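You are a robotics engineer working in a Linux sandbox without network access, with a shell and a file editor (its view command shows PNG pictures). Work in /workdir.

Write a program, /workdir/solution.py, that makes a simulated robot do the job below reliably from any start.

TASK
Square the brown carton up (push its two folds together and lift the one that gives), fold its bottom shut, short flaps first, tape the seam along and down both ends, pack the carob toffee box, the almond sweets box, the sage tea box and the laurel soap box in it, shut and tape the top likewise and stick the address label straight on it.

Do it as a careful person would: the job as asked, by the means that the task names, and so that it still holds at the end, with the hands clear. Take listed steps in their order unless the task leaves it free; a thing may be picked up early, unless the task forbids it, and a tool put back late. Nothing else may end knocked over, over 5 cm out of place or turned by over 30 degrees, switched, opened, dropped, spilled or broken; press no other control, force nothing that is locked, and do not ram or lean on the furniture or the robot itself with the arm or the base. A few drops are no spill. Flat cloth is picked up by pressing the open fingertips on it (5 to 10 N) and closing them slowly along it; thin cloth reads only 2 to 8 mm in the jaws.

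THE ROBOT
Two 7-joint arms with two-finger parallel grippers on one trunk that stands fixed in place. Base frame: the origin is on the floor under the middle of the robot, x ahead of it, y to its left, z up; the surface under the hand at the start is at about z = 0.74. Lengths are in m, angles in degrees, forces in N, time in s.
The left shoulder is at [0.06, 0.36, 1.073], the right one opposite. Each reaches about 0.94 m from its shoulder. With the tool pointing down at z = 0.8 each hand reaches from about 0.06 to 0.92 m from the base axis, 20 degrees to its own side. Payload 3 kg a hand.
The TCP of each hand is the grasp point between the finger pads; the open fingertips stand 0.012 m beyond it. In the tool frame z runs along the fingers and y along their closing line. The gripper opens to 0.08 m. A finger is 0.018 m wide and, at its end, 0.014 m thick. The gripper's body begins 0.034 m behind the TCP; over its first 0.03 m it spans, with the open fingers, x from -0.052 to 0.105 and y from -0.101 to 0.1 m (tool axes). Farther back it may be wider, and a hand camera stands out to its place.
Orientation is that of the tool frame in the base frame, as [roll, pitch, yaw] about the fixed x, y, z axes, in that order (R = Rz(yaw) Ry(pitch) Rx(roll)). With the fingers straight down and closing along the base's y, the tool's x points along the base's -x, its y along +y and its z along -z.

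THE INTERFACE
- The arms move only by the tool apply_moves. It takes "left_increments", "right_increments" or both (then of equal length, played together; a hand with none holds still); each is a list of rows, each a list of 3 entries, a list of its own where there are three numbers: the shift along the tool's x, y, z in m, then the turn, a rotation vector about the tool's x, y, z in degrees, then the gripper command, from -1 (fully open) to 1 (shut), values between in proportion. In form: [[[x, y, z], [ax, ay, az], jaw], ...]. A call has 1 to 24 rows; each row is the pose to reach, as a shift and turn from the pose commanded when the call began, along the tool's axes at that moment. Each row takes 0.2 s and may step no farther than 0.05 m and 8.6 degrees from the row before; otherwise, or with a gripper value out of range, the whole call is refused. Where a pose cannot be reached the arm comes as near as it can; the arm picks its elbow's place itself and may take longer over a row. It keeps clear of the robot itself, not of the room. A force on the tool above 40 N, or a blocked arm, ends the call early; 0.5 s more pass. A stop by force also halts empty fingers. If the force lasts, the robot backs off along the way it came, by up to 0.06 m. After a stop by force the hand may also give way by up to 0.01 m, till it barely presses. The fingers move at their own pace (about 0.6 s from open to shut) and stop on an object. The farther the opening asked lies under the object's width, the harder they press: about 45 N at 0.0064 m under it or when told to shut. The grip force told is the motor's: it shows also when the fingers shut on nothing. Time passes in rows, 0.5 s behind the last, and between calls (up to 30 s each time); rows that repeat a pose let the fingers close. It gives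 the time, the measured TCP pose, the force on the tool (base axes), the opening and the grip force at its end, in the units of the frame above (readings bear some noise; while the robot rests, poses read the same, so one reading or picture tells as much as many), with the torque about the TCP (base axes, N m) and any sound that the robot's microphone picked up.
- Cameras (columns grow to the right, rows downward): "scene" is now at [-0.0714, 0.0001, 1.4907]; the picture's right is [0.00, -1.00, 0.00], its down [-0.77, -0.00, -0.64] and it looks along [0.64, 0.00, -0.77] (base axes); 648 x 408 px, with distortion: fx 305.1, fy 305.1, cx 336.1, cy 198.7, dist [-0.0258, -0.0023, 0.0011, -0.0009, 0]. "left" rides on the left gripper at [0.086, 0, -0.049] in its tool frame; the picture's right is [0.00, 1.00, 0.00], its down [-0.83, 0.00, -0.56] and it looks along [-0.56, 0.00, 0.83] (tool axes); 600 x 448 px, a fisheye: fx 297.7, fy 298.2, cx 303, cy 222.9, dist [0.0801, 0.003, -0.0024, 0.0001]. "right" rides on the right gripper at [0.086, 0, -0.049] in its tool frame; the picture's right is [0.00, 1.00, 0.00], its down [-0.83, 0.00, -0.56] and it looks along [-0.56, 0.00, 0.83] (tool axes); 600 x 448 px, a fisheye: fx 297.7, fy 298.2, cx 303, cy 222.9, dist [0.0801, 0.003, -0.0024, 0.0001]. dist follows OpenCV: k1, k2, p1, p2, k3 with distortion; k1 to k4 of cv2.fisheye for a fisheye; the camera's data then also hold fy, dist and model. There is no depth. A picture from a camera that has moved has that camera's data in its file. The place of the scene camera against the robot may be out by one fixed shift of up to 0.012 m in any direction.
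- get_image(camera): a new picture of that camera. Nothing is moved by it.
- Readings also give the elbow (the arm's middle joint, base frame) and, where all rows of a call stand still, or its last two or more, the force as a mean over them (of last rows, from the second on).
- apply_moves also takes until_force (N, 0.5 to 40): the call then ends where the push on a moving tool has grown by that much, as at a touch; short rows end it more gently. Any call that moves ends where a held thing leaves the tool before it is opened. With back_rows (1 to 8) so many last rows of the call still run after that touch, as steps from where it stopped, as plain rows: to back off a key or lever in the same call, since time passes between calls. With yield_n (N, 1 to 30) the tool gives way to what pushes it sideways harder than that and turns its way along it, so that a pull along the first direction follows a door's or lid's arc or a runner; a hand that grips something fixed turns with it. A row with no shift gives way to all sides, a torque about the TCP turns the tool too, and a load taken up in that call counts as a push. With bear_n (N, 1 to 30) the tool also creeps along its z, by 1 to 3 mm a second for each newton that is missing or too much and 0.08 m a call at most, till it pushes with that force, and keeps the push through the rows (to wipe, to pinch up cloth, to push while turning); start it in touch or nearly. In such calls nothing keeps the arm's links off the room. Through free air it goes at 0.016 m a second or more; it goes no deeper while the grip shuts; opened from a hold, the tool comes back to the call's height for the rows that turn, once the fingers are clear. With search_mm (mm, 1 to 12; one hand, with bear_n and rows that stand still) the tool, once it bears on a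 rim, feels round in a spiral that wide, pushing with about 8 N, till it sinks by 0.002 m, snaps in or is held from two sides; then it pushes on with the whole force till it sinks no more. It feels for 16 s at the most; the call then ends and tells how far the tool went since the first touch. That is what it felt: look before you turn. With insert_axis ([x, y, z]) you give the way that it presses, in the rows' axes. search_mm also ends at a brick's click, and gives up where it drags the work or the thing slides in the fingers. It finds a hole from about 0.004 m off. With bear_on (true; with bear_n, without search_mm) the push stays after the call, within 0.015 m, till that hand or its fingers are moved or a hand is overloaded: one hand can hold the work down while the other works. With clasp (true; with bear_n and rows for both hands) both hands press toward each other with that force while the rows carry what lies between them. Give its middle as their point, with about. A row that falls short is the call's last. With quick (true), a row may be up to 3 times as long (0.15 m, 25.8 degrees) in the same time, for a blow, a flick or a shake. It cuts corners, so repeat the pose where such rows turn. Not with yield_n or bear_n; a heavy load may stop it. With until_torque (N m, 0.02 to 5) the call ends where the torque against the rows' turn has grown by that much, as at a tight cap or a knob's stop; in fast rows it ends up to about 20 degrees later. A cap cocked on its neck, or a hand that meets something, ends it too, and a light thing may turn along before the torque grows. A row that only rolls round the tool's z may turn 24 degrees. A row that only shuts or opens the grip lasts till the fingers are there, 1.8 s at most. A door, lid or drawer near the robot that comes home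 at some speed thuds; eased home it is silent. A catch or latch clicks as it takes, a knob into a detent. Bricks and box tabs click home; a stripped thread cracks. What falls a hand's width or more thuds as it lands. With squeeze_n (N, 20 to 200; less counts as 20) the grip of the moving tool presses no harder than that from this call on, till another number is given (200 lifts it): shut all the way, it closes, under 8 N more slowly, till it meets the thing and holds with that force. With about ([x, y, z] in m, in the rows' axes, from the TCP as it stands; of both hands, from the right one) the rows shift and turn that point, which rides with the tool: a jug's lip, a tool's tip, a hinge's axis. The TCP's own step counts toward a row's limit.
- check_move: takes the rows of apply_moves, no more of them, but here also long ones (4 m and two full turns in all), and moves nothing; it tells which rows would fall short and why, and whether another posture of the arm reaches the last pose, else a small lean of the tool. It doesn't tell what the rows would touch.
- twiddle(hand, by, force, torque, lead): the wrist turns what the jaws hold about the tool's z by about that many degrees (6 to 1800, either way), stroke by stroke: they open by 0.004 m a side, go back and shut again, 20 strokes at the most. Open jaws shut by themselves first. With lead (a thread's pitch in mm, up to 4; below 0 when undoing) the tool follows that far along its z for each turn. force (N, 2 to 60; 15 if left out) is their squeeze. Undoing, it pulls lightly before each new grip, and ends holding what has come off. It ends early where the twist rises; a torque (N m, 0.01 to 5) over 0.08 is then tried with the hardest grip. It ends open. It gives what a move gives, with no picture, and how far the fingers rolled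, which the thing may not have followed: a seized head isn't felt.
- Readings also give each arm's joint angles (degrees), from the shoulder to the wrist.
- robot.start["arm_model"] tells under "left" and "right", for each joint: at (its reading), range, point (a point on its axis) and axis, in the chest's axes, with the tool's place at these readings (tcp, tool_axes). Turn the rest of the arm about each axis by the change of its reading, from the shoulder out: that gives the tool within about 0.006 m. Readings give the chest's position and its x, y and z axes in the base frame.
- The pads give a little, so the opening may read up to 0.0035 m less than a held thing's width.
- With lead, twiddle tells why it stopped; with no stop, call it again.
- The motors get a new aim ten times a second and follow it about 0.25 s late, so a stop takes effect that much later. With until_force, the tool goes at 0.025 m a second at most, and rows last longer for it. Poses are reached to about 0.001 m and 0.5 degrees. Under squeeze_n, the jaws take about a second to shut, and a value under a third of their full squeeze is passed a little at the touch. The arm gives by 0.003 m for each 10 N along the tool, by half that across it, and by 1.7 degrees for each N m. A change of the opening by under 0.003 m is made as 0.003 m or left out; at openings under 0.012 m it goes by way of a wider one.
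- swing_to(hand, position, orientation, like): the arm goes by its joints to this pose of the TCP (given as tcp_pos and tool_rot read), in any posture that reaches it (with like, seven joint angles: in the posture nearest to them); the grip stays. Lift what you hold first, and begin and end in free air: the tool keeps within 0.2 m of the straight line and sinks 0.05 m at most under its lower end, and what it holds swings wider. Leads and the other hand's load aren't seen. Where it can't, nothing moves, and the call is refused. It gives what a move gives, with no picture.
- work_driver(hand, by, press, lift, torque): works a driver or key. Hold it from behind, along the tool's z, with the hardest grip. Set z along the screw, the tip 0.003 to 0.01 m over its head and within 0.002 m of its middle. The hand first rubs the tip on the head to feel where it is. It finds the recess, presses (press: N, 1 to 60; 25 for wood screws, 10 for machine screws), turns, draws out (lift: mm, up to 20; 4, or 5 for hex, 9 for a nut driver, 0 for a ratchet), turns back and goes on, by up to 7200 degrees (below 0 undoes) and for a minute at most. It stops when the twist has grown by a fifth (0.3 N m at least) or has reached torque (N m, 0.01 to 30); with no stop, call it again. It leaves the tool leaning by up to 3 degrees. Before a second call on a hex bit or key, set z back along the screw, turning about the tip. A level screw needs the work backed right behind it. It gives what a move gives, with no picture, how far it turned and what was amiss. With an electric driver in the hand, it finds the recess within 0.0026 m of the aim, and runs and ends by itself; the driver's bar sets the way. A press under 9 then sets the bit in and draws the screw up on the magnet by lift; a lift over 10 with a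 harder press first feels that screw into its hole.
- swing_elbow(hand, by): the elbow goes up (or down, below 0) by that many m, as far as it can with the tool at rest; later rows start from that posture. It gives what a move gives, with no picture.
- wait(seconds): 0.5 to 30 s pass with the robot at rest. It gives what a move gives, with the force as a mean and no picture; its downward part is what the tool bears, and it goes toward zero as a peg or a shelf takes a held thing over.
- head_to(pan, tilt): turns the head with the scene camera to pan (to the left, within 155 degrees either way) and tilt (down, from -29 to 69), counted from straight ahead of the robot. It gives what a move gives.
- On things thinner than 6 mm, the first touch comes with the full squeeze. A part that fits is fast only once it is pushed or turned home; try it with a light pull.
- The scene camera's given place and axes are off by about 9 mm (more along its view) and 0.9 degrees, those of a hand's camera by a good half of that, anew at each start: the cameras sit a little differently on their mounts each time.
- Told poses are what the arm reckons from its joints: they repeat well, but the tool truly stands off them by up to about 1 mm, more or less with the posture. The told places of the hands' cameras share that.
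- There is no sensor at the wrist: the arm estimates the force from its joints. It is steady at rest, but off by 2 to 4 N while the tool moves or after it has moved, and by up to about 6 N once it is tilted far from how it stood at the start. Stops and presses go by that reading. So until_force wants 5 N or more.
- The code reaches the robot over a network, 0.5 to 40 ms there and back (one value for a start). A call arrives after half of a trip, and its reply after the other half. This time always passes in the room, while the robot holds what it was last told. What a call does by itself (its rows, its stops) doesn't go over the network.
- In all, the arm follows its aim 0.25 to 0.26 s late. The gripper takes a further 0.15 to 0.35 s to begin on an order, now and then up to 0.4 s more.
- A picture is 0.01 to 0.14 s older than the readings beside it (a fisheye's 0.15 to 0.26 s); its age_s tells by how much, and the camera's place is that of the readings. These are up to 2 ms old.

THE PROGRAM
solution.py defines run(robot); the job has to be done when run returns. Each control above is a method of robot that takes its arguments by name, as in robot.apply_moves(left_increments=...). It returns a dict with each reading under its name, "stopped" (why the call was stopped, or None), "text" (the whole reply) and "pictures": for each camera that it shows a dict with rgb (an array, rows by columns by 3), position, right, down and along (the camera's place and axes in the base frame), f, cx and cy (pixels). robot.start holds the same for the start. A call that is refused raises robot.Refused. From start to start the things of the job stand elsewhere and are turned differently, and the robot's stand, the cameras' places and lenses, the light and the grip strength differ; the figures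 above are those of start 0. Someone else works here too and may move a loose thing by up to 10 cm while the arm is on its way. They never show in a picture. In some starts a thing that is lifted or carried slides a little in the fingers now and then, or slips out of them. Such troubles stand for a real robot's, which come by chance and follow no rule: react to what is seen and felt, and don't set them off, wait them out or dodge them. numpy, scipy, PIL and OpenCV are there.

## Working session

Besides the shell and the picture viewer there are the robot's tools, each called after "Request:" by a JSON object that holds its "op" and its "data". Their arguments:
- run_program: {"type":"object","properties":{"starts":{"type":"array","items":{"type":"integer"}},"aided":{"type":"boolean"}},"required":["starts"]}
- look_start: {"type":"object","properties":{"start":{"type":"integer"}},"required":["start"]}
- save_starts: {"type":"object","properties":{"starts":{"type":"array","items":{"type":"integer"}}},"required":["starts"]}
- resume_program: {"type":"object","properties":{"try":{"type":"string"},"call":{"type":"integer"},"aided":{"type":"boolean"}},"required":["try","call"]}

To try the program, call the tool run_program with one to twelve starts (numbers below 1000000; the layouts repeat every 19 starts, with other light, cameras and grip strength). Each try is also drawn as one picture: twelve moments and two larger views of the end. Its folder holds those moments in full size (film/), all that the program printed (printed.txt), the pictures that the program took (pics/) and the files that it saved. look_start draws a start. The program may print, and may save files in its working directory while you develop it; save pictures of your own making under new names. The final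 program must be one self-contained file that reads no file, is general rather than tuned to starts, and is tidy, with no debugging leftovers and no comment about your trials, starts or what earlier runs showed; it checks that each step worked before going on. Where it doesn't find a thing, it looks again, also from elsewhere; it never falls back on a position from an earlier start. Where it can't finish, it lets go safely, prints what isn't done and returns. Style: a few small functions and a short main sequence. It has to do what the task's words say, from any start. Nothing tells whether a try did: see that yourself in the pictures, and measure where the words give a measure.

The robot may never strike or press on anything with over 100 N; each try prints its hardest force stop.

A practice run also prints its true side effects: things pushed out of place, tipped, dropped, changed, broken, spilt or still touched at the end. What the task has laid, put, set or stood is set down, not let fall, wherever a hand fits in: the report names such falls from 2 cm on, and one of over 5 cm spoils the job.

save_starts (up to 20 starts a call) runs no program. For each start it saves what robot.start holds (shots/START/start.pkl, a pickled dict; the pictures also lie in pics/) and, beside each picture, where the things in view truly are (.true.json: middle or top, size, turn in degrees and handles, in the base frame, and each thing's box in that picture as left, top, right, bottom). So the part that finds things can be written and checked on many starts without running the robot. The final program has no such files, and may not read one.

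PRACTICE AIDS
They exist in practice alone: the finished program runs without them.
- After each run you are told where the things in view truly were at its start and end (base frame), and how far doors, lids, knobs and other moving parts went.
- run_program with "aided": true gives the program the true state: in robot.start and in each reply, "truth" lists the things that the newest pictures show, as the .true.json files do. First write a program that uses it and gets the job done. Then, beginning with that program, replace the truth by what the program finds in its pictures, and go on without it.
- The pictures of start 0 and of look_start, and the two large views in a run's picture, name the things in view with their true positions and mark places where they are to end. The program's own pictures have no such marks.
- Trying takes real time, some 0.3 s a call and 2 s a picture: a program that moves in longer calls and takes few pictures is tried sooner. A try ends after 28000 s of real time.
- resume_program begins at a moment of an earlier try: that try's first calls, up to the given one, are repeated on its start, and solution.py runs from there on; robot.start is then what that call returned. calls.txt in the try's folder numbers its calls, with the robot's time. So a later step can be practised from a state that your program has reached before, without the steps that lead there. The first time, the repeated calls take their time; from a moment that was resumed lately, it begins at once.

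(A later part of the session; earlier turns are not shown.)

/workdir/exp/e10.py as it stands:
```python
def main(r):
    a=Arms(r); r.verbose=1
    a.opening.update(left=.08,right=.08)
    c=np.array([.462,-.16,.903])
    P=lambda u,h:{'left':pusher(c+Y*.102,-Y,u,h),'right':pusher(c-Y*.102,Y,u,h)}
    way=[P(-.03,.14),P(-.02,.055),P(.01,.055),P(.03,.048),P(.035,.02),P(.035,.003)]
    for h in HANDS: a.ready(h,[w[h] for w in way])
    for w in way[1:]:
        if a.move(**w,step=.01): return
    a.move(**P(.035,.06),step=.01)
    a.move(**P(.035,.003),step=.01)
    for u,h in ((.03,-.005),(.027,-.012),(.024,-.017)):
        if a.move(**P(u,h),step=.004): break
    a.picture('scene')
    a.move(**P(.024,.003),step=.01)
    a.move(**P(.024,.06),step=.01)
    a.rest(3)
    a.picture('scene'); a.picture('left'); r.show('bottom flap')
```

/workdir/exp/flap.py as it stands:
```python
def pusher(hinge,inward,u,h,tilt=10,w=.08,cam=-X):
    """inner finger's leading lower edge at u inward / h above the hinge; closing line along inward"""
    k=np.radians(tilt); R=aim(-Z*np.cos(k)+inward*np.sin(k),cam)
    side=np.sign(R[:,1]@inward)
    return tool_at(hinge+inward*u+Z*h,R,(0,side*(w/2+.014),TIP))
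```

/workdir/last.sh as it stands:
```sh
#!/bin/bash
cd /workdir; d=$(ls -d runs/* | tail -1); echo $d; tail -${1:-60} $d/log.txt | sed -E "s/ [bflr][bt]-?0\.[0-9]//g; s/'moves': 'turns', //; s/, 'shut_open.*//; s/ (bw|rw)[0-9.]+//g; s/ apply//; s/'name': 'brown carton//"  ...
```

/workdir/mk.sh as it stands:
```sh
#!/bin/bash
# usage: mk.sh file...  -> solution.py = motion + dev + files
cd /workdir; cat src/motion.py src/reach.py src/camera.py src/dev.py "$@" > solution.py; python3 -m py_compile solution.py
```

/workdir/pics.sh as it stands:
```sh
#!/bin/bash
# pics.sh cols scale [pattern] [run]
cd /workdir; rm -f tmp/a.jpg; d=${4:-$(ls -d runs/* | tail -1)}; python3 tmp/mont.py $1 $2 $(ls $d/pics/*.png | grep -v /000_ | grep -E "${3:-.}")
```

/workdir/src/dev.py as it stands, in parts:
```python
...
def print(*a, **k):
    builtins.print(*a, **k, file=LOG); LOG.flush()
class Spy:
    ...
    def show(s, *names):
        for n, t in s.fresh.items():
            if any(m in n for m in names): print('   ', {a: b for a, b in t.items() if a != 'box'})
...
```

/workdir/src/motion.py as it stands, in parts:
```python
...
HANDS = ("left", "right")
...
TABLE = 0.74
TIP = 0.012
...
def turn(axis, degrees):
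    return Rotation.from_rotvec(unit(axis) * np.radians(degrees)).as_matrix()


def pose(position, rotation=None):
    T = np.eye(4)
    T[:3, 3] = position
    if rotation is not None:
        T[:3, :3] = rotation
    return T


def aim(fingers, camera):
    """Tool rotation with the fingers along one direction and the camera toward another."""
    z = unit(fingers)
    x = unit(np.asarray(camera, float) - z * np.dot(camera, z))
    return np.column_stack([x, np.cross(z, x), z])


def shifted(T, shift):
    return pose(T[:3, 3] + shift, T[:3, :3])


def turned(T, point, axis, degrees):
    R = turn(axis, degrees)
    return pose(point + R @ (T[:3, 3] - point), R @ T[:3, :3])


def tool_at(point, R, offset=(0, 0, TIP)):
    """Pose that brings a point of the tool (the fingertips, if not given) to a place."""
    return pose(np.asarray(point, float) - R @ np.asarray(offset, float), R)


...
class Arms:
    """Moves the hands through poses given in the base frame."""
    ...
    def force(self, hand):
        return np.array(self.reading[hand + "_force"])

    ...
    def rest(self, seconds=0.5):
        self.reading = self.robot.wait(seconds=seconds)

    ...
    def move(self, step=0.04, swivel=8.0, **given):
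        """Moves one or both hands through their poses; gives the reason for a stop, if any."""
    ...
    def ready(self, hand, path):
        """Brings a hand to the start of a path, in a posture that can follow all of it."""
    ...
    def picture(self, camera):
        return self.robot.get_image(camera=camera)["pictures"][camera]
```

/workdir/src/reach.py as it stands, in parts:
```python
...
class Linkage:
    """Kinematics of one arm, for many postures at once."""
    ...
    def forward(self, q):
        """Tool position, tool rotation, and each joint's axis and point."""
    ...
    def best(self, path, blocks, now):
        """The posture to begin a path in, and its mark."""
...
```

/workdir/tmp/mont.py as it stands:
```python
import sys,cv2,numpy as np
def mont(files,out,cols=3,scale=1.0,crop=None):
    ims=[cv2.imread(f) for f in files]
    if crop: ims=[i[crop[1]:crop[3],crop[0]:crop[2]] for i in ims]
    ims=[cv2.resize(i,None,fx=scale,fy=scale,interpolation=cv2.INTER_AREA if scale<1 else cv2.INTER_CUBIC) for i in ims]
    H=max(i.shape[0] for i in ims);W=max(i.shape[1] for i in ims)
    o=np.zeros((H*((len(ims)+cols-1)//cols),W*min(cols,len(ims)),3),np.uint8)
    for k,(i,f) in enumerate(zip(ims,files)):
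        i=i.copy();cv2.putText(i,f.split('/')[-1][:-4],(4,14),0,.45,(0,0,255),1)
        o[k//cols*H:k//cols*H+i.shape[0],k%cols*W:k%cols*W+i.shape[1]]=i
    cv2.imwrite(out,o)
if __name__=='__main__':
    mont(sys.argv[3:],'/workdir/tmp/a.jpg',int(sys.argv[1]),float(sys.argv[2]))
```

Request:
{"op": "resume_program", "data": {"try": "023_start4", "call": 70, "aided": true}}

```text
start 4: the program ran to its end; ended at 178 s after 19 calls; force stops 0; side effects: none; picture: runs/024_start4/film.png
truly, at the start (base frame, m): brown carton middle [0.405, -0.125, 0.742], turned -90.0 degrees; carob toffee box middle [0.296, 0.278, 0.756], turned 166.0 degrees; brown carton inside top [0.365, -0.125, 0.818], turned -90.0 degrees; almond sweets box middle [0.301, 0.123, 0.758], turned -172.0 degrees; sage tea box middle [0.426, 0.055, 0.76], turned -107.0 degrees; laurel soap box middle [0.419, 0.171, 0.755], turned 22.0 degrees; address label middle [0.535, 0.13, 0.815], turned -90.0 degrees; brown carton back top flap middle [0.489, -0.275, 0.751], turned to 0.0 degrees (shut 90.0, open 0.0); brown carton front top flap middle [0.489, -0.125, 0.742], turned to 0.0 degrees (shut 90.0, open 0.0); brown carton back wall middle [0.405, -0.275, 0.751], turned to 178.0 degrees (shut 90.0, open 0.0); brown carton left top flap middle [0.485, -0.1, 0.748], turned to 0.0 degrees (shut 90.0, open 0.0); brown carton left wall middle [0.405, -0.1, 0.748], turned to 2.0 degrees (shut 90.0, open 0.0); leaflet middle [0.809, -0.2, 0.873], turned -90.0 degrees; brown carton back bottom flap middle [0.321, -0.275, 0.751], turned to 0.0 degrees (shut 90.0, open 0.0); label feeder middle [0.561, 0.13, 0.777], turned -90.0 degrees; brown carton front bottom flap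 middle [0.321, -0.125, 0.742], turned to 0.0 degrees (shut 90.0, open 0.0)
truly, at the end (base frame, m): brown carton middle [0.373, -0.16, 0.861], turned -89.0 degrees; carob toffee box middle [0.296, 0.278, 0.756], turned 166.0 degrees; brown carton inside top [0.45, -0.158, 0.901], turned -89.0 degrees; almond sweets box middle [0.42, 0.371, 0.758], turned -180.0 degrees; sage tea box middle [0.52, 0.331, 0.76], turned 0.0 degrees; laurel soap box middle [0.62, 0.33, 0.755], turned 0.0 degrees; address label middle [0.535, 0.131, 0.815], turned -90.0 degrees; brown carton right bottom flap middle [0.452, -0.225, 0.913], turned to 75.7 degrees (shut 90.0, open 0.0); brown carton left bottom flap middle [0.448, -0.095, 0.912], turned to 76.4 degrees (shut 90.0, open 0.0); brown carton right wall middle [0.452, -0.262, 0.861], turned to 88.9 degrees (shut 90.0, open 0.0); brown carton left wall middle [0.449, -0.058, 0.861], turned to 88.9 degrees (shut 90.0, open 0.0); brown carton back bottom flap middle [0.527, -0.16, 0.945], turned to 0.0 degrees (shut 90.0, open 0.0); brown carton front bottom flap middle [0.374, -0.16, 0.945], turned to 0.4 degrees (shut 90.0, open 0.0); brown carton back wall middle [0.527, -0.16, 0.861], turned to 91.1 degrees (shut 90.0, open 0.0); brown carton right top flap middle [0.452, -0.262, 0.782], turned to 0.0 degrees (shut 90.0, open 0.0); brown carton left top flap middle [0.449, -0.058, 0.782], turned to -0.0 degrees (shut 90.0, open 0.0)
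truly, parts that move: brown carton back top flap turns from 90 (shut) to 0 (open) degrees: 0 at the start, 0 to 0 on the way, 0 at the end; brown carton front top flap turns from 90 (shut) to 0 (open) degrees: 0 at the start, 0 to 0 on the way, 0 at the end; brown carton back wall turns from 90 (shut) to 0 (open) degrees: 178 at the start, 90.1 to 178 on the way, 91.1 at the end; brown carton left top flap turns from 90 (shut) to 0 (open) degrees: 0 at the start, 0 to 0 on the way, -0 at the end; brown carton left wall turns from 90 (shut) to 0 (open) degrees: 2 at the start, 2 to 89.9 on the way, 88.9 at the end; brown carton back bottom flap turns from 90 (shut) to 0 (open) degrees: 0 at the start, 0 to 0 on the way, 0 at the end; brown carton front bottom flap turns from 90 (shut) to 0 (open) degrees: 0 at the start, 0 to 0.4 on the way, 0.4 at the end; brown carton right wall turns from 90 (shut) to 0 (open) degrees: 81.5 at the start, 81.5 to 89.9 on the way, 88.9 at the end
```

```bash
cd /workdir && W=220 ./last.sh 40; ./pics.sh 3 0.8
```

```text
runs/024_start4
#1 153s wait L[0.452 0.038 1.069] F[-0.5 -0.2 -0.5] w50 R[0.453 -0.358 1.068] F[-1.7 -3.9 1.7] w50 lw88.9
ready left direct 1.00 best 1.00 None
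#2 156s L[0.463 0.027 1.045] F[-0.9 1.1 2.6] w80 lw88.9
ready right direct 1.00 best 1.00 None
#3 158s R[0.462 -0.347 1.046] F[-0.6 -1.4 1.2] w80 lw88.9
#4 161s L[0.462 0.017 0.960] F[-0.8 -0.4 1.6] w80 R[0.462 -0.337 0.961] F[-0.6 -2.7 1.1] w80 lw88.9
#5 162s L[0.463 -0.011 0.960] F[0.3 6.2 1.3] w79 R[0.462 -0.308 0.961] F[0.0 -4.6 0.5] w79 lb11.0 lw88.9 rb11.1
#6 163s L[0.463 -0.031 0.953] F[1.0 7.3 1.9] w79 R[0.462 -0.289 0.954] F[-0.9 -6.5 0.5] w79 lb33.0 lw88.9 rb31.8
#7 164s L[0.463 -0.039 0.929] F[1.4 -0.6 8.6] w80 R[0.463 -0.281 0.929] F[-0.6 -0.6 8.6] w80 lb58.2 lw89.0 rb58.3
#8 165s L[0.462 -0.039 0.914] F[0.0 -2.1 9.5] w80 R[0.462 -0.281 0.912] F[0.2 0.5 9.6] w80 lb79.7 lw88.9 rb82.1
#9 167s L[0.462 -0.037 0.965] F[-0.2 -0.6 -0.3] w80 R[0.462 -0.282 0.965] F[-1.0 -0.4 0.7] w80 lb38.6 lw88.9 rb39.8
#10 169s L[0.463 -0.039 0.913] F[-0.6 -4.2 11.0] w80 R[0.463 -0.282 0.912] F[-0.7 2.5 10.9] w80 lb80.3 lw88.9 rb84.2
#11 170s L[0.463 -0.036 0.905] F[-0.2 -7.7 11.6] w80 R[0.462 -0.286 0.904] F[0.3 7.0 8.9] w80 lb100.8 lw88.9 rb106.1
#12 171s L[0.463 -0.032 0.897] F[-0.1 -7.3 8.7] w80 R[0.463 -0.289 0.897] F[0.4 4.0 7.3] w80 lb128.9 lw88.9 rb130.3
#13 172s L[0.463 -0.028 0.893] F[0.3 -5.1 10.2] w80 R[0.462 -0.292 0.892] F[1.2 2.6 7.8] w80 lb148.2 lw88.9 rb146.8
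#14 pic scene lb148.2 lw88.9 rb146.9
#15 173s L[0.462 -0.027 0.909] F[-1.0 -2.0 2.6] w80 R[0.462 -0.293 0.910] F[-0.5 -1.4 2.2] w80 lb93.2 lw88.9 rb90.4
#16 174s L[0.463 -0.026 0.966] F[0.3 -0.7 0.5] w80 R[0.462 -0.293 0.966] F[-0.4 -0.9 2.2] w80 lb76.4 lw88.9 rb75.7
#17 178s wait L[0.462 -0.026 0.966] F[0.0 -0.8 0.7] w80 R[0.461 -0.293 0.966] F[-0.5 -0.7 2.5] w80 lb76.4 lw88.9 rb75.7
#18 pic scene lb76.4 lw88.9 rb75.7
#19 pic left lb76.4 lw88.9 rb75.7
    { right bottom flap', 'centre': [0.452, -0.225, 0.913], 'handles': [[0.428, -0.196, 0.92]], 'axis': [-1.0, 0.0, 0.0], 'pivot': [0.452, -0.262, 0.903], 'now': 75.7
    { left bottom flap', 'centre': [0.448, -0.095, 0.912], 'handles': [[0.472, -0.124, 0.919]], 'axis': [1.0, 0.0, 0.0], 'pivot': [0.449, -0.058, 0.903], 'now': 76.4
    { back bottom flap', 'centre': [0.527, -0.16, 0.945], 'handles': [[0.528, -0.192, 0.975]], 'axis': [0.02, -1.0, 0.0], 'pivot': [0.527, -0.16, 0.907], 'now': 0.0
    { front bottom flap', 'centre': [0.374, -0.16, 0.945], 'handles': [[0.373, -0.128, 0.975]], 'axis': [-0.02, 1.0, 0.0], 'pivot': [0.373, -0.16, 0.907], 'now': 0.4
END 19
```

```bash
cd /workdir
cat > exp/e11.py <<'EOF'
def main(r):
    a=Arms(r); r.verbose=2
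    a.opening.update(left=.08,right=.08)
    a.move(left=shifted(a.aimed['left'],[0,.08,.14]),right=shifted(a.aimed['right'],[0,-.08,.14]))
    c=np.array([.45,-.16,.907])
    P=lambda u,h:{'left':pusher(c+X*.077,-X,u,h,25,cam=Y),'right':pusher(c-X*.077,X,u,h,25,cam=-Y)}
    way=[P(-.05,.16),P(-.02,.06),P(.005,.06),P(.015,.058),P(.025,.053),P(.032,.04),P(.036,.02),P(.036,.01)]
    for h in HANDS: a.ready(h,[w[h] for w in way])
    r.verbose=1
    for w in way[1:]:
        if a.move(**w,step=.01): return
        if max(np.linalg.norm(a.force(h)) for h in HANDS)>22: break
    a.picture('scene')
    a.move(**P(.02,.09),step=.01)
    a.rest(1)
    a.picture('scene'); a.picture('left'); r.show('bottom flap')
EOF
./mk.sh exp/flap.py exp/e11.py; tail -3 runs/024_start4/calls.txt
```

```text
87 178.1 s wait
88 178.1 s get_image
89 178.1 s get_image
```

Request:
{"op": "resume_program", "data": {"try": "024_start4", "call": 89, "aided": true}}

```text
start 4: the program ran to its end; ended at 181 s after 3 calls; force stops 0; side effects: none; picture: runs/025_start4/film.png
truly, at the start (base frame, m): brown carton middle [0.405, -0.125, 0.742], turned -90.0 degrees; carob toffee box middle [0.296, 0.278, 0.756], turned 166.0 degrees; brown carton inside top [0.365, -0.125, 0.818], turned -90.0 degrees; almond sweets box middle [0.301, 0.123, 0.758], turned -172.0 degrees; sage tea box middle [0.426, 0.055, 0.76], turned -107.0 degrees; laurel soap box middle [0.419, 0.171, 0.755], turned 22.0 degrees; address label middle [0.535, 0.13, 0.815], turned -90.0 degrees; brown carton back top flap middle [0.489, -0.275, 0.751], turned to 0.0 degrees (shut 90.0, open 0.0); brown carton front top flap middle [0.489, -0.125, 0.742], turned to 0.0 degrees (shut 90.0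, open 0.0); brown carton back wall middle [0.405, -0.275, 0.751], turned to 178.0 degrees (shut 90.0, open 0.0); brown carton left top flap middle [0.485, -0.1, 0.748], turned to 0.0 degrees (shut 90.0, open 0.0); brown carton left wall middle [0.405, -0.1, 0.748], turned to 2.0 degrees (shut 90.0, open 0.0); leaflet middle [0.809, -0.2, 0.873], turned -90.0 degrees; brown carton back bottom flap middle [0.321, -0.275, 0.751], turned to 0.0 degrees (shut 90.0, open 0.0); label feeder middle [0.561, 0.13, 0.777], turned -90.0 degrees; brown carton front bottom flap middle [0.321, -0.125, 0.742], turned to 0.0 degrees (shut 90.0, open 0.0)
truly, at the end (base frame, m): brown carton middle [0.373, -0.16, 0.861], turned -89.0 degrees; carob toffee box middle [0.296, 0.278, 0.756], turned 166.0 degrees; brown carton inside top [0.45, -0.158, 0.901], turned -89.0 degrees; almond sweets box middle [0.42, 0.371, 0.758], turned -180.0 degrees; sage tea box middle [0.52, 0.331, 0.76], turned 0.0 degrees; laurel soap box middle [0.62, 0.33, 0.755], turned 0.0 degrees; address label middle [0.535, 0.131, 0.815], turned -90.0 degrees; brown carton left bottom flap middle [0.448, -0.095, 0.912], turned to 76.4 degrees (shut 90.0, open 0.0); brown carton right bottom flap middle [0.452, -0.225, 0.913], turned to 75.7 degrees (shut 90.0, open 0.0); brown carton left wall middle [0.449, -0.058, 0.861], turned to 88.9 degrees (shut 90.0, open 0.0); brown carton right wall middle [0.452, -0.262, 0.861], turned to 88.9 degrees (shut 90.0, open 0.0); brown carton back bottom flap middle [0.527, -0.16, 0.945], turned to 0.0 degrees (shut 90.0, open 0.0); brown carton front bottom flap middle [0.374, -0.16, 0.945], turned to 0.4 degrees (shut 90.0, open 0.0); brown carton back wall middle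 [0.527, -0.16, 0.861], turned to 91.1 degrees (shut 90.0, open 0.0); brown carton left top flap middle [0.449, -0.058, 0.782], turned to -0.0 degrees (shut 90.0, open 0.0); brown carton right top flap middle [0.452, -0.262, 0.782], turned to 0.0 degrees (shut 90.0, open 0.0)
truly, parts that move: brown carton back top flap turns from 90 (shut) to 0 (open) degrees: 0 at the start, 0 to 0.5 on the way, 0.2 at the end; brown carton front top flap turns from 90 (shut) to 0 (open) degrees: 0 at the start, 0 to 0 on the way, 0 at the end; brown carton back wall turns from 90 (shut) to 0 (open) degrees: 178 at the start, 91 to 178 on the way, 91.1 at the end; brown carton left top flap turns from 90 (shut) to 0 (open) degrees: 0 at the start, 0 to 0 on the way, -0 at the end; brown carton left wall turns from 90 (shut) to 0 (open) degrees: 2 at the start, 2 to 89 on the way, 88.9 at the end; brown carton back bottom flap turns from 90 (shut) to 0 (open) degrees: 0 at the start, 0 to 0 on the way, 0 at the end; brown carton front bottom flap turns from 90 (shut) to 0 (open) degrees: 0 at the start, 0 to 0.4 on the way, 0.4 at the end; brown carton left bottom flap turns from 90 (shut) to 0 (open) degrees: -0 at the start, -0 to 148.2 on the way, 76.4 at the end
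e "solution.py", line 141, in swing
    self.reading = self.robot.swing_to(hand=hand, position=T[:3, 3].tolist(), orientation=angles.tolist(), **extra)
                   ~~~~~~~~~~~~~~~~~~~^^^^^^^^^^^^^^^^^^^^^^^^^^^^^^^^^^^^^^^^^^^^^^^^^^^^^^^^^^^^^^^^^^^^^^^^^^^^^
  File "solution.py", line 323, in call
    o = getattr(s.r, name)(**k); s.n += 1; s.take(o)
           ~~~~~~~~~~~~^^
Refused: it found no way there; nothing moved
```

```bash
cd /workdir && W=240 ./last.sh 40; ./pics.sh 3 0.8
```

```text
runs/025_start4
#1 179s wait L[0.462 -0.026 0.966] F[0.2 -0.7 0.8] w80 R[0.461 -0.293 0.966] F[-0.5 -0.7 2.5] w80 lb76.4 lw88.9 rb75.7
#2 181s L[0.462 0.053 1.105] F[0.0 -0.7 0.7] w80 q[38 -12 -3 128 9 58 31] R[0.462 -0.374 1.107] F[-1.1 -2.0 -0.3] w80 q[-5 -27 -2 140 10 68 -10] lb76.4 lw88.9 rb75.7
ready left direct -86.45 best -9.00 [ 38. -12.  -3. 128.   9.  58.  31.]
Traceback (most recent call last):
  File "solution.py", line 346, in run
    main(spy)
    ~~~~^^^^^
  File "solution.py", line 372, in main
    for h in HANDS: a.ready(h,[w[h] for w in way])
                    ~~~~~~~^^^^^^^^^^^^^^^^^^^^^^^
  File "solution.py", line 153, in ready
    self.swing(hand, path[0], like)
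    ~~~~~~~~~~^^^^^^^^^^^^^^^^^^^^^
  File "solution.py", line 141, in swing
    self.reading = self.robot.swing_to(hand=hand, position=T[:3, 3].tolist(), orientation=angles.tolist(), **extra)
                   ~~~~~~~~~~~~~~~~~~~^^^^^^^^^^^^^^^^^^^^^^^^^^^^^^^^^^^^^^^^^^^^^^^^^^^^^^^^^^^^^^^^^^^^^^^^^^^^^
  File "solution.py", line 323, in call
    o = getattr(s.r, name)(**k); s.n += 1; s.take(o)
Refused: it found no way there; nothing moved

END 2
```

```bash
cd /workdir && cat > tmp/scan.py <<'EOF'
exec(open('/workdir/tmp/lib.py').read())
S0=pickle.load(open('/workdir/shots/2/start.pkl','rb'))
L={h:Linkage(S0,h) for h in HANDS}
BL=[(pose([0.6,0,TABLE-.1]),np.array([.4,1,.1])),(pose([-.08,0,1.0]),np.array([.14,.25,.6]))]
ROLLER=np.array([.142,-.049,0])
def grip(beta,cam): b=np.radians(beta); return pose([-.038,-.017,.004],aim([np.sin(b),0,-np.cos(b)],cam*X))
def gun_hand(p,s,alpha,G):
    al=np.radians(alpha); xg=-Z*np.cos(al)-s*np.sin(al); yg=-s*np.cos(al)+Z*np.sin(al)
    R=np.column_stack([xg,yg,np.cross(xg,yg)])
    return pose(p-R@ROLLER,R)@G
def upath(c,s,G):
    P=lambda a,h,al:gun_hand(c+s*a+Z*h,s,al,G)
    return [P(-.14,.05,0),P(-.116,-.04,0),P(-.116,.012,0),P(0,.012,20),P(.116,.012,55),P(.116,-.045,55),P(.125,-.045,35),P(.15,.06,35)]
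if __name__=='__main__':
  h=sys.argv[1]
  for beta,cam in eval(sys.argv[2]):
    G=grip(beta,cam); print('beta',beta,'cam',cam)
    pos=[(x,y) for x in (.36,.45,.54) for y in (-.3,-.15,0)]
    print('psi  ',*['%.2f,%+.2f'%p for p in pos])
    for psi in range(-60,211,30):
        s=turn(Z,psi+90)@X
        row=[]
        for p in pos:
            m=[L[h].best(upath(np.array([*p,z]),s,G),BL,np.zeros(7))[1] for z in (.911,.844)]
            row.append(' '.join('%4.1f'%v if v>0 else '   .' for v in m)+' ')
        print('%4d '%psi,*row)
EOF
(OMP_NUM_THREADS=1 python3 tmp/scan.py right "[(6,-1),(20,-1)]" > tmp/s1.txt & OMP_NUM_THREADS=1 python3 tmp/scan.py right "[(25,1),(40,1)]" > tmp/s2.txt; wait); cat tmp/s1.txt tmp/s2.txt
```

```text
beta 6 cam -1
psi   0.36,-0.30 0.36,-0.15 0.36,+0.00 0.45,-0.30 0.45,-0.15 0.45,+0.00 0.54,-0.30 0.54,-0.15 0.54,+0.00
 -60     .    .     .    .     .    .     .    .   0.8  1.0     .    .   0.3  0.1   0.5    .     .    . 
 -30     .    .     .    .     .    .     .    .     .    .   0.2  0.4   0.1    .     .  0.0     .    . 
   0     .    .     .    .     .    .     .    .     .    .   0.1  0.1     .    .     .    .   1.0  0.9 
  30     .    .     .    .     .    .     .    .     .    .     .    .     .    .     .    .     .    . 
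  60     .    .     .    .     .    .     .    .     .    .     .    .     .    .     .    .     .    . 
  90     .    .     .    .     .    .     .    .     .    .     .    .   0.5  0.2     .    .   0.6  0.7 
 120   1.0  1.0     .    .     .    .   1.0  1.0   0.5  0.6   0.1  0.2   1.0  1.0   1.0  1.0   1.0  1.0 
 150   1.0  1.0   1.0  1.0   1.0  1.0   1.0  1.0   1.0  1.0   1.0  1.0   1.0  1.0     .    .     .    . 
 180   1.0  1.0   1.0  1.0   1.0  1.0   1.0  1.0   1.0  1.0     .    .   0.7  1.0     .    .     .    . 
 210   1.0  1.0   1.0  1.0   1.0  1.0   1.0  1.0   1.0  1.0     .    .     .    .     .    .     .    . 
beta 20 cam -1
psi   0.36,-0.30 0.36,-0.15 0.36,+0.00 0.45,-0.30 0.45,-0.15 0.45,+0.00 0.54,-0.30 0.54,-0.15 0.54,+0.00
 -60     .    .     .    .     .    .     .    .   0.9  0.9     .    .   0.4  0.2     .    .     .    . 
 -30     .    .     .    .     .    .     .    .     .    .     .    .   0.3  0.3     .  0.1     .    . 
   0     .    .     .    .     .    .     .    .     .    .   0.4  0.3   0.7    .   0.8  0.3   1.0  1.0 
  30     .    .     .    .     .    .     .    .     .    .     .    .   0.5    .   0.4  0.4   0.6    . 
  60     .    .     .    .     .    .     .    .     .    .     .    .     .    .     .    .   0.0    . 
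  90     .    .     .    .     .    .     .    .     .    .     .    .     .    .     .    .   0.5  0.5 
 120   0.7  0.6     .    .     .    .   1.0  1.0     .    .     .    .   1.0  1.0   0.9  0.9   0.6  0.7 
 150   1.0  1.0   1.0  1.0   0.6  0.8   1.0  1.0   1.0  1.0   1.0  1.0   1.0  1.0     .    .     .    . 
 180   1.0  1.0   1.0  1.0   1.0  1.0   1.0  1.0   1.0  1.0     .    .   0.9  1.0     .    .     .    . 
 210   1.0  1.0   1.0  1.0   1.0  1.0   1.0  1.0   1.0  1.0     .    .     .    .     .    .     .    . 
beta 25 cam 1
psi   0.36,-0.30 0.36,-0.15 0.36,+0.00 0.45,-0.30 0.45,-0.15 0.45,+0.00 0.54,-0.30 0.54,-0.15 0.54,+0.00
 -60     .    .     .    .     .    .     .    .     .    .     .    .     .    .     .    .     .    . 
 -30     .    .     .    .     .    .     .    .     .    .     .    .   0.2    .   0.2    .     .    . 
   0     .    .     .    .     .    .     .    .     .    .   0.5  0.3     .  0.7   0.9  0.8   1.0  0.7 
  30     .    .     .    .     .    .     .    .     .    .     .    .   0.3  0.4   1.0  1.0   1.0  0.7 
  60     .    .     .    .     .    .     .    .     .    .     .    .     .    .   0.0    .   0.7  0.1 
  90     .    .     .    .     .    .     .    .     .    .     .    .     .    .     .    .     .    . 
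 120   0.5  0.4     .    .     .    .   1.0  0.9     .    .     .    .   1.0  1.0   0.6  0.4   0.4  0.2 
 150   1.0  1.0   1.0  1.0   0.4  0.4   1.0  1.0   1.0  1.0   1.0  1.0   1.0  1.0     .  0.9     .    . 
 180   0.9  0.9   1.0  1.0   1.0  1.0   1.0  1.0   1.0  1.0     .    .   0.8  0.7     .    .     .    . 
 210   0.8  0.2   1.0  1.0   1.0  1.0     .    .   0.5  0.4     .    .     .    .     .    .     .    . 
beta 40 cam 1
psi   0.36,-0.30 0.36,-0.15 0.36,+0.00 0.45,-0.30 0.45,-0.15 0.45,+0.00 0.54,-0.30 0.54,-0.15 0.54,+0.00
 -60     .    .     .    .     .    .     .    .     .    .     .    .     .    .     .    .     .    . 
 -30     .    .     .    .     .    .     .    .     .    .     .    .   0.4  0.4   0.5  0.2     .    . 
   0     .    .     .    .     .    .     .    .     .    .   0.8  0.7   0.5  0.8   1.0  1.0   0.9  0.9 
  30     .    .     .    .     .    .     .    .     .  0.0   0.0  0.0   0.8  0.6   0.8  1.0   1.0  1.0 
  60     .    .     .    .     .    .     .    .     .    .     .    .     .    .   0.3  0.2   0.5  0.5 
  90     .    .     .    .     .    .     .    .     .    .     .    .     .    .     .    .   0.3    . 
 120   0.1    .     .    .     .    .   0.5  0.4     .    .     .    .   1.0  0.9   0.1    .   0.0  0.0 
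 150   1.0  0.9   0.7  0.5     .    .   1.0  1.0   1.0  1.0   0.8  0.8   1.0  1.0   0.9  1.0     .    . 
 180   1.0  0.9   0.9  1.0   1.0  1.0   1.0  1.0   1.0  0.9     .  0.9   1.0  1.0     .  1.0     .    . 
 210   0.7  0.5   1.0  1.0   0.9  1.0     .    .   1.0  0.8     .  1.0     .    .     .    .     .    . 
```

```bash
cd /workdir && python3 - <<'EOF'
import json,glob
for n in range(19):
    T={}
    for f in glob.glob(f'shots/{n}/pics/*.true.json'):
        for t in json.load(open(f))['things']: T[t['name']]=t
    g=lambda k:'%.2f,%+.2f/%4d'%(*T[k]['centre'][:2],T[k]['yaw']) if k in T else '       -       '
    print('%2d'%n,'cart',g('brown carton'),'feed',g('label feeder'),'gun',g('red tape gun'),'leaf',g('leaflet'), T['leaflet']['size'] if 'leaflet' in T else '')
EOF
```

```text
 0 cart 0.56,-0.23/-113 feed 0.67,-0.01/-116 gun        -        leaf        -        
 1 cart 0.61,-0.24/ -81 feed 0.69,-0.05/ -91 gun 0.57,-0.59/ -10 leaf        -        
 2 cart 0.41,-0.17/ -90 feed 0.56,+0.08/ -90 gun 0.44,-0.56/  10 leaf 0.81,-0.25/ -90 [0.42, 0.193, 0.265]
 3 cart 0.41,-0.17/ -90 feed 0.56,+0.08/ -90 gun        -        leaf        -        
 4 cart 0.41,-0.12/ -90 feed 0.56,+0.13/ -90 gun        -        leaf 0.81,-0.20/ -90 [0.42, 0.193, 0.265]
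 5 cart 0.36,-0.21/ -68 feed 0.62,+0.07/ -79 gun 0.46,-0.53/   6 leaf        -        
 6 cart 0.59,-0.21/ -79 feed 0.78,-0.03/ -81 gun        -        leaf        -        
 7 cart 0.59,-0.20/ 177 feed 0.66,+0.08/ -90 gun        -        leaf        -        
 8 cart 0.48,-0.14/-119 feed        -        gun        -        leaf 0.81,-0.10/ -91 [0.42, 0.193, 0.265]
 9 cart 0.39,-0.11/ -72 feed 0.61,+0.23/-101 gun 0.50,-0.41/  27 leaf 0.82,-0.21/ -88 [0.42, 0.193, 0.265]
10 cart 0.42,-0.18/ -20 feed 0.66,+0.06/ -74 gun 0.48,-0.52/  -4 leaf        -        
11 cart 0.36,-0.21/  -4 feed 0.62,+0.02/ -82 gun 0.44,-0.52/   3 leaf 0.83,-0.23/ -92 [0.42, 0.193, 0.265]
12 cart 0.59,-0.19/ -70 feed 0.71,+0.03/-104 gun        -        leaf        -        
13 cart 0.45,-0.18/ -68 feed 0.62,+0.18/ -89 gun        -        leaf        -        
14 cart 0.35,-0.18/ -91 feed 0.57,+0.08/-108 gun 0.47,-0.65/  10 leaf 0.67,-0.24/-102 [0.42, 0.193, 0.265]
15 cart 0.39,-0.27/-105 feed 0.61,-0.06/ -90 gun 0.53,-0.62/  22 leaf        -        
16 cart 0.42,-0.18/  21 feed 0.52,+0.30/ -57 gun 0.60,-0.47/  -8 leaf        -        
17 cart 0.45,-0.28/ -10 feed 0.58,-0.05/-103 gun 0.51,-0.63/  11 leaf        -        
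18 cart 0.53,-0.26/ -42 feed 0.72,+0.06/-116 gun        -        leaf        -        
```

```bash
cd /workdir
cat >> exp/flap.py <<'EOF'
def sider(hinge,inward,out,u,h,tilt=15,w=.012):
    """hand leaning toward 'out' (along the hinge), closing line along inward"""
    k=np.radians(tilt); R=aim(-Z*np.cos(k)-out*np.sin(k),out)
    side=np.sign(R[:,1]@inward)
    return tool_at(hinge+inward*u+Z*h,R,(.009,side*(w/2+.014),TIP))
EOF
cat > exp/e11.py <<'EOF'
def main(r):
    a=Arms(r); r.verbose=2
    a.opening.update(left=.012,right=.012)
    a.move(left=shifted(a.aimed['left'],[0,.08,.14]),right=shifted(a.aimed['right'],[0,-.08,.14]))
    c=np.array([.45,-.16,.907])
    P=lambda u,h:{'left':sider(c+X*.077+Y*.055,-X,Y,u,h),'right':sider(c-X*.077-Y*.055,X,-Y,u,h)}
    way=[P(-.02,.14),P(-.015,.06),P(.005,.06),P(.015,.058),P(.028,.053),P(.045,.04),P(.058,.02),P(.062,.008),P(.062,.003)]
    for h in HANDS: a.ready(h,[w[h] for w in way])
    r.verbose=1
    for w in way[1:]:
        if a.move(**w,step=.01): return
        if max(np.linalg.norm(a.force(h)) for h in HANDS)>22: break
    a.picture('scene'); r.show('wall')
    a.move(**P(.04,.09),step=.01)
    a.rest(1)
    a.picture('scene'); a.picture('left'); r.show('bottom flap')
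EOF
./mk.sh exp/flap.py exp/e11.py
```

```text
(no output)
```

Request:
{"op": "resume_program", "data": {"try": "024_start4", "call": 89, "aided": true}}

```text
start 4: the program ran to its end; ended at 195 s after 13 calls; force stops 0; side effects: pp carton back bottom is still touched; pp carton front bottom is still touched; pp carton does not stay where it was left; picture: runs/026_start4/film.png
truly, at the start (base frame, m): brown carton middle [0.405, -0.125, 0.742], turned -90.0 degrees; carob toffee box middle [0.296, 0.278, 0.756], turned 166.0 degrees; brown carton inside top [0.365, -0.125, 0.818], turned -90.0 degrees; almond sweets box middle [0.301, 0.123, 0.758], turned -172.0 degrees; sage tea box middle [0.426, 0.055, 0.76], turned -107.0 degrees; laurel soap box middle [0.419, 0.171, 0.755], turned 22.0 degrees; address label middle [0.535, 0.13, 0.815], turned -90.0 degrees; brown carton back top flap middle [0.489, -0.275, 0.751], turned to 0.0 degrees (shut 90.0, open 0.0); brown carton front top flap middle [0.489, -0.125, 0.742], turned to 0.0 degrees (shut 90.0, open 0.0); brown carton back wall middle [0.405, -0.275, 0.751], turned to 178.0 degrees (shut 90.0, open 0.0); brown carton left top flap middle [0.485, -0.1, 0.748], turned to 0.0 degrees (shut 90.0, open 0.0); brown carton left wall middle [0.405, -0.1, 0.748], turned to 2.0 degrees (shut 90.0, open 0.0); leaflet middle [0.809, -0.2, 0.873], turned -90.0 degrees; brown carton back bottom flap middle [0.321, -0.275, 0.751], turned to 0.0 degrees (shut 90.0, open 0.0); label feeder middle [0.561, 0.13, 0.777], turned -90.0 degrees; brown carton front bottom flap middle [0.321, -0.125, 0.742], turned to 0.0 degrees (shut 90.0, open 0.0)
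truly, at the end (base frame, m): brown carton middle [0.381, -0.17, 0.891], turned -79.0 degrees; carob toffee box middle [0.296, 0.278, 0.756], turned 166.0 degrees; almond sweets box middle [0.42, 0.371, 0.758], turned -180.0 degrees; sage tea box middle [0.52, 0.331, 0.76], turned 0.0 degrees; laurel soap box middle [0.62, 0.33, 0.755], turned 0.0 degrees; address label middle [0.535, 0.131, 0.815], turned -90.0 degrees; brown carton back bottom flap middle [0.521, -0.143, 0.977], turned to 13.5 degrees (shut 90.0, open 0.0); brown carton front bottom flap middle [0.387, -0.169, 0.974], turned to 13.7 degrees (shut 90.0, open 0.0); brown carton right bottom flap middle [0.467, -0.219, 0.943], turned to 77.6 degrees (shut 90.0, open 0.0); brown carton left bottom flap middle [0.442, -0.093, 0.943], turned to 77.7 degrees (shut 90.0, open 0.0); brown carton back wall middle [0.531, -0.141, 0.895], turned to 90.1 degrees (shut 90.0, open 0.0); brown carton right wall middle [0.476, -0.255, 0.892], turned to 89.9 degrees (shut 90.0, open 0.0); brown carton left wall middle [0.436, -0.055, 0.894], turned to 89.9 degrees (shut 90.0, open 0.0); brown carton back top flap middle [0.532, -0.14, 0.811], turned to 1.4 degrees (shut 90.0, open 0.0); brown carton front top flap middle [0.382, -0.169, 0.807], turned to -1.3 degrees (shut 90.0, open 0.0); brown carton left top flap middle [0.438, -0.055, 0.814], turned to -0.0 degrees (shut 90.0, open 0.0)
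truly, parts that move: brown carton back top flap turns from 90 (shut) to 0 (open) degrees: 0 at the start, 0 to 1.4 on the way, 1.4 at the end; brown carton front top flap turns from 90 (shut) to 0 (open) degrees: 0 at the start, -3.3 to 0.9 on the way, -1.3 at the end; brown carton back wall turns from 90 (shut) to 0 (open) degrees: 178 at the start, 90.1 to 178 on the way, 90.1 at the end; brown carton left top flap turns from 90 (shut) to 0 (open) degrees: 0 at the start, 0 to 0 on the way, -0 at the end; brown carton left wall turns from 90 (shut) to 0 (open) degrees: 2 at the start, 2 to 89.9 on the way, 89.9 at the end; brown carton back bottom flap turns from 90 (shut) to 0 (open) degrees: 0 at the start, 0 to 13.5 on the way, 13.5 at the end; brown carton front bottom flap turns from 90 (shut) to 0 (open) degrees: 0 at the start, 0 to 13.7 on the way, 13.7 at the end; brown carton right bottom flap turns from 90 (shut) to 0 (open) degrees: 75.7 at the start, 75.7 to 77.6 on the way, 77.6 at the end
```

```bash
cd /workdir && W=240 ./last.sh 40; ./pics.sh 3 0.8
```

```text
runs/026_start4
#1 179s wait L[0.462 -0.026 0.966] F[0.2 -0.7 0.8] w80 R[0.461 -0.293 0.966] F[-0.5 -0.7 2.5] w80 lb76.4 lw88.9 rb75.7
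#2 181s L[0.461 0.053 1.106] F[0.3 0.0 1.0] w50 q[38 -12 -3 128 9 58 31] R[0.461 -0.373 1.106] F[-1.8 -1.8 -0.3] w12 q[-4 -27 -2 140 10 68 -10] lb76.4 lw88.9 rb75.7
ready left direct 1.00 best 1.00 None
#3 184s L[0.567 -0.111 1.062] F[0.4 0.8 1.0] w12 q[41 21 -0 95 14 56 -56] lb76.4 lw88.9 rb75.7
ready right direct 0.16 best 0.50 [ -28.  -64.   41.  159.   52.   84. -106.]
#4 187s swing R[0.333 -0.210 1.061] F[-1.8 -0.5 1.6] w12 q[-30 -66 42 159 53 86 -108] lb76.4 lw88.9 rb75.7
#5 189s L[0.562 -0.111 0.981] F[0.7 -0.2 0.6] w12 R[0.337 -0.209 0.981] F[-0.6 -0.9 1.7] w12 lb76.4 lw88.9 rb75.7
#6 190s L[0.543 -0.111 0.981] F[3.4 0.5 1.7] w12 R[0.357 -0.209 0.981] F[-3.3 -2.7 0.7] w11 bb3.5 fb3.7 lb76.4 lw88.1 rb75.8
#7 191s L[0.535 -0.109 0.980] F[7.8 3.1 2.3] w11 R[0.366 -0.210 0.980] F[-5.8 -6.2 4.6] w11 bb11.1 fb11.7 lb76.8 lw89.8 rb76.1
#8 192s L[0.530 -0.104 0.980] F[23.9 9.8 8.0] w9 R[0.376 -0.213 0.979] F[-23.5 -12.0 18.3] w9 bb12.2 fb12.5 ft-3.3 lb77.0 lw89.9 rb76.4
#9 pic scene bb12.2 fb12.5 ft-3.3 lb77.0 lw89.9 rb76.4
    { back wall', 'centre': [0.529, -0.151, 0.861], 'axis': [0.0, 0.0, 1.0], 'pivot': [0.536, -0.25, 0.861], 'now': 90.1
    { right wall', 'centre': [0.462, -0.259, 0.861], 'axis': [0.0, 0.0, 1.0], 'pivot': [0.387, -0.264, 0.861], 'now': 89.9
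    { left wall', 'centre': [0.444, -0.056, 0.861], 'axis': [0.0, 0.0, 1.0], 'pivot': [0.518, -0.051, 0.861], 'now': 89.9
#10 194s L[0.521 -0.098 1.012] F[26.2 25.1 0.1] w9 R[0.386 -0.217 1.008] F[-28.7 -26.2 -1.3] w8 bb12.9 fb13.1 ft-1.3 lb77.2 lw89.9 rb77.0
#11 195s wait L[0.521 -0.098 1.012] F[25.8 24.6 0.5] w9 R[0.387 -0.217 1.008] F[-28.2 -25.5 -1.2] w8 bb13.5 fb13.7 ft-1.3 lb77.7 lw89.9 rb77.6
#12 pic scene bb13.5 fb13.7 ft-1.3 lb77.7 lw89.9 rb77.6
#13 pic left bb13.5 bt1.4 fb13.7 ft-1.3 lb77.7 lw89.9 rb77.6
    { back bottom flap', 'centre': [0.521, -0.143, 0.977], 'handles': [[0.519, -0.177, 1.006]], 'axis': [0.19, -0.98, -0.01], 'pivot': [0.53, -0.141, 0.941], 'now': 13.5
    { front bottom flap', 'centre': [0.387, -0.169, 0.974], 'handles': [[0.387, -0.137, 1.003]], 'axis': [-0.19, 0.98, 0.01], 'pivot': [0.379, -0.171, 0.937], 'now': 13.7
    { right bottom flap', 'centre': [0.467, -0.219, 0.943], 'handles': [[0.438, -0.196, 0.949]], 'axis': [-0.98, -0.19, -0.03], 'pivot': [0.475, -0.256, 0.934], 'now': 77.6
    { left bottom flap', 'centre': [0.442, -0.093, 0.943], 'handles': [[0.471, -0.117, 0.95]], 'axis': [0.98, 0.19, 0.03], 'pivot': [0.436, -0.056, 0.935], 'now': 77.7
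END 13
```

```bash
cd /workdir
cat > src/strokes.py <<'EOF'


LONG, WIDE, HIGH, FLAP = 0.102, 0.077, 0.091, 0.075
SIDE = {"left": -1, "right": 1}


def leaning(C, point, out, tilt, edge=(0, 0)):
    """Fingertips at a point of a frame, the wrist leaning toward the camera's side."""
    R = aim(-Z * np.cos(np.radians(tilt)) - out * np.sin(np.radians(tilt)), out)
    return C @ tool_at(point, R, (*edge, TIP))


def on_long_flap(C, hand, angle, inside, radius=0.056):
    """Fingertips on the inner or outer face of the hand's long flap, which stands at an angle from upright."""
    g, a, face = SIDE[hand], np.radians(angle), -0.002 if inside else 0.002
    point = [0, g * (WIDE - radius * np.sin(a) + face * np.cos(a)), radius * np.cos(a) + face * np.sin(a)]
    return leaning(C, point, g * Y, 15, (0.009, 0)) if inside else leaning(C, point, g * Y, 30, (-0.009 * np.cos(a), 0))


def splaying(C, hand):
    first = on_long_flap(C, hand, 18, True)
    arc = [on_long_flap(C, hand, a, True) for a in (0, -25, -50, -75, -105)]
    return [shifted(first, 0.08 * Z), first] + arc + [shifted(arc[-1], 0.14 * Z)]


def short_folding(C, hand):
    g = SIDE[hand]
    tips = [(-0.02, 0.13), (-0.02, 0.051), (0.01, 0.051), (0.03, 0.044), (0.035, 0.016), (0.035, 0), (0.029, -0.013), (0.03, 0.1)]
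    R = turn(Y, g * 10) @ aim(-Z, g * Y)
    return [C @ tool_at([g * (LONG - u), 0, h], R, (0, -g * np.sign(R[0, 1]) * 0.054, TIP)) for u, h in tips]


def short_holding(C):
    return [leaning(C, [0, 0.035, h], Y, 0) for h in (0.12, 0.05, -0.006)]


def long_folding(C, hand):
    arc = [on_long_flap(C, hand, a, False) for a in (-65, -40, -15, 10, 40, 65, 90)]
    outside = shifted(arc[0], C[:3, 1] * SIDE[hand] * 0.03)
    return [shifted(outside, 0.1 * Z), outside] + arc


def seam_holding(C):
    return [leaning(C, [0.075, 0, h], X, 20, (0.009, 0)) for h in (0.12, 0.06, 0.02, 0.0)]


def pinning(C):
    return [leaning(C, [0, -0.062, h], -Y, 25, (0.009, 0)) for h in (0.08, 0.02, 0.0)]


ROLLER = np.array([0.142, -0.049, 0])
GRIP = pose([-0.036, -0.017, 0.004], aim([np.sin(np.radians(6)), 0, -np.cos(np.radians(6))], -X))


def rolling(C, along, height, lean, grip=GRIP):
    """Hand with the gun's roller at a place over the seam, the handle leaning forward."""
    R = turn(Y, lean) @ np.column_stack([-Z, -X, Y])
    return C @ pose([along, 0, height] - R @ ROLLER, R) @ grip


def clasping(C, hand, lean, spare):
    g = SIDE[hand]
    return C @ turned(leaning(np.eye(4), [g * (LONG + 0.002 + spare), 0, 0], g * X, 35, (-0.009, 0)), np.zeros(3), X, lean)
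EOF
cat >> tmp/lib.py <<'EOF'
exec(open('/workdir/src/strokes.py').read())
EOF
cat > tmp/scan2.py <<'EOF'
exec(open('/workdir/tmp/lib.py').read())
S0=pickle.load(open('/workdir/shots/2/start.pkl','rb'))
L={h:Linkage(S0,h) for h in HANDS}
BL=[(pose([0.6,0,TABLE-.1]),np.array([.4,1,.1])),(pose([-.08,0,1.0]),np.array([.14,.25,.6]))]
NOW={'left':np.array([12,5,0,115,0,60,0.]),'right':np.array([0,0,0,125,0,55,-60.])}
def strokes(x,y,psi,rim):
    R=turn(Z,psi+90); C=pose([x,y,rim],R); out={}
    for h in HANDS:
        out['flaps '+h[0]]=(h,splaying(C,h)+short_folding(C,h)+(short_holding(C) if h=='right' else [])+long_folding(C,h))
    out['hold']=('left',seam_holding(C)+seam_holding(C)[:1]+pinning(C))
    P=lambda a,h,al:rolling(C,a,h,al)
    out['tape']=('right',[P(-.14,.05,0),P(-.116,-.04,0),P(-.116,.012,0),P(0,.012,20),P(.116,.012,55),P(.116,-.045,55),P(.125,-.045,35),P(.15,.06,35)])
    for h in HANDS:
        K=lambda z,l,w:clasping(pose([x,y,z],R),h,l,w)
        out['roll '+h[0]]=(h,[K(1.0,0,.08),K(.82,20,.02),K(.9,20,0),K(.9,-70,0),K(.865,-70,.02),K(1.05,-30,.08)])
    return out
if __name__=='__main__':
  for psi in eval(sys.argv[1]):
    for x in (.36,.44,.52):
      for y in (-.3,-.15,0):
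        m=[{k:L[h].best(p,BL,NOW[h])[1] for k,(h,p) in strokes(x,y,psi,rim).items() if rim>.9 or k[0]!='r'} for rim in (.907,.833)]
        v={k:min(m[0][k],m[1].get(k,9)) for k in m[0]}
        print(psi,'%.2f %+.2f'%(x,y),*['%s %4s |'%(k,'%.1f'%a if a>0 else '.') for k,a in v.items()],'***' if min(v.values())>.4 else '',flush=True)
EOF
(OMP_NUM_THREADS=1 python3 tmp/scan2.py "[120,135]" > tmp/s1.txt & OMP_NUM_THREADS=1 python3 tmp/scan2.py "[150,165]" > tmp/s2.txt; wait); cat tmp/s1.txt tmp/s2.txt
```

```text
120 0.36 -0.30 flaps l  0.9 | flaps r    . | hold    . | tape  1.0 | roll l    . | roll r    . | 
120 0.36 -0.15 flaps l  0.9 | flaps r    . | hold    . | tape    . | roll l    . | roll r    . | 
120 0.36 +0.00 flaps l    . | flaps r  0.1 | hold    . | tape    . | roll l  1.0 | roll r    . | 
120 0.44 -0.30 flaps l    . | flaps r    . | hold  0.5 | tape  1.0 | roll l    . | roll r    . | 
120 0.44 -0.15 flaps l  0.8 | flaps r    . | hold    . | tape  0.4 | roll l    . | roll r    . | 
120 0.44 +0.00 flaps l  0.2 | flaps r  0.6 | hold    . | tape  0.0 | roll l    . | roll r    . | 
120 0.52 -0.30 flaps l    . | flaps r  0.1 | hold    . | tape  1.0 | roll l    . | roll r    . | 
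120 0.52 -0.15 flaps l  0.8 | flaps r  0.3 | hold  0.7 | tape  1.0 | roll l    . | roll r    . | 
120 0.52 +0.00 flaps l  1.0 | flaps r  1.0 | hold  0.0 | tape  1.0 | roll l    . | roll r  0.0 | 
135 0.36 -0.30 flaps l  1.0 | flaps r    . | hold    . | tape  1.0 | roll l    . | roll r    . | 
135 0.36 -0.15 flaps l  0.8 | flaps r    . | hold    . | tape  0.7 | roll l  1.0 | roll r    . | 
135 0.36 +0.00 flaps l    . | flaps r    . | hold    . | tape  0.2 | roll l  1.0 | roll r    . | 
135 0.44 -0.30 flaps l  1.0 | flaps r    . | hold    . | tape  1.0 | roll l    . | roll r    . | 
135 0.44 -0.15 flaps l  0.7 | flaps r    . | hold    . | tape  1.0 | roll l    . | roll r    . | 
135 0.44 +0.00 flaps l  0.1 | flaps r  0.5 | hold    . | tape  1.0 | roll l  0.9 | roll r    . | 
135 0.52 -0.30 flaps l    . | flaps r  0.2 | hold    . | tape  1.0 | roll l    . | roll r    . | 
135 0.52 -0.15 flaps l  1.0 | flaps r  0.4 | hold  0.3 | tape  1.0 | roll l    . | roll r    . | 
135 0.52 +0.00 flaps l  0.9 | flaps r  1.0 | hold    . | tape    . | roll l    . | roll r    . | 
150 0.36 -0.30 flaps l    . | flaps r    . | hold    . | tape  1.0 | roll l  0.9 | roll r    . | 
150 0.36 -0.15 flaps l    . | flaps r    . | hold    . | tape  1.0 | roll l  1.0 | roll r    . | 
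150 0.36 +0.00 flaps l    . | flaps r    . | hold    . | tape  0.9 | roll l  1.0 | roll r    . | 
150 0.44 -0.30 flaps l  1.0 | flaps r  0.3 | hold    . | tape  1.0 | roll l    . | roll r    . | 
150 0.44 -0.15 flaps l  0.7 | flaps r    . | hold    . | tape  1.0 | roll l  1.0 | roll r    . | 
150 0.44 +0.00 flaps l  0.1 | flaps r  0.6 | hold    . | tape  1.0 | roll l  1.0 | roll r    . | 
150 0.52 -0.30 flaps l  1.0 | flaps r  0.8 | hold    . | tape  1.0 | roll l    . | roll r  0.8 | 
150 0.52 -0.15 flaps l  0.9 | flaps r  0.6 | hold    . | tape  1.0 | roll l    . | roll r  0.4 | 
150 0.52 +0.00 flaps l  0.6 | flaps r  0.8 | hold    . | tape    . | roll l    . | roll r  0.2 | 
165 0.36 -0.30 flaps l    . | flaps r    . | hold    . | tape  1.0 | roll l  0.8 | roll r    . | 
165 0.36 -0.15 flaps l    . | flaps r    . | hold    . | tape  1.0 | roll l  0.5 | roll r    . | 
165 0.36 +0.00 flaps l    . | flaps r  0.2 | hold    . | tape  1.0 | roll l  0.4 | roll r    . | 
165 0.44 -0.30 flaps l  0.6 | flaps r  0.8 | hold    . | tape  1.0 | roll l  1.0 | roll r  0.4 | 
165 0.44 -0.15 flaps l    . | flaps r  0.5 | hold    . | tape  1.0 | roll l  1.0 | roll r  0.2 | 
165 0.44 +0.00 flaps l  0.3 | flaps r  0.9 | hold    . | tape    . | roll l  0.7 | roll r  0.2 | 
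165 0.52 -0.30 flaps l  1.0 | flaps r  1.0 | hold    . | tape  1.0 | roll l    . | roll r  1.0 | 
165 0.52 -0.15 flaps l  0.3 | flaps r  0.7 | hold    . | tape    . | roll l  1.0 | roll r  1.0 | 
165 0.52 +0.00 flaps l  0.8 | flaps r    . | hold    . | tape    . | roll l  1.0 | roll r  0.5 | 
```

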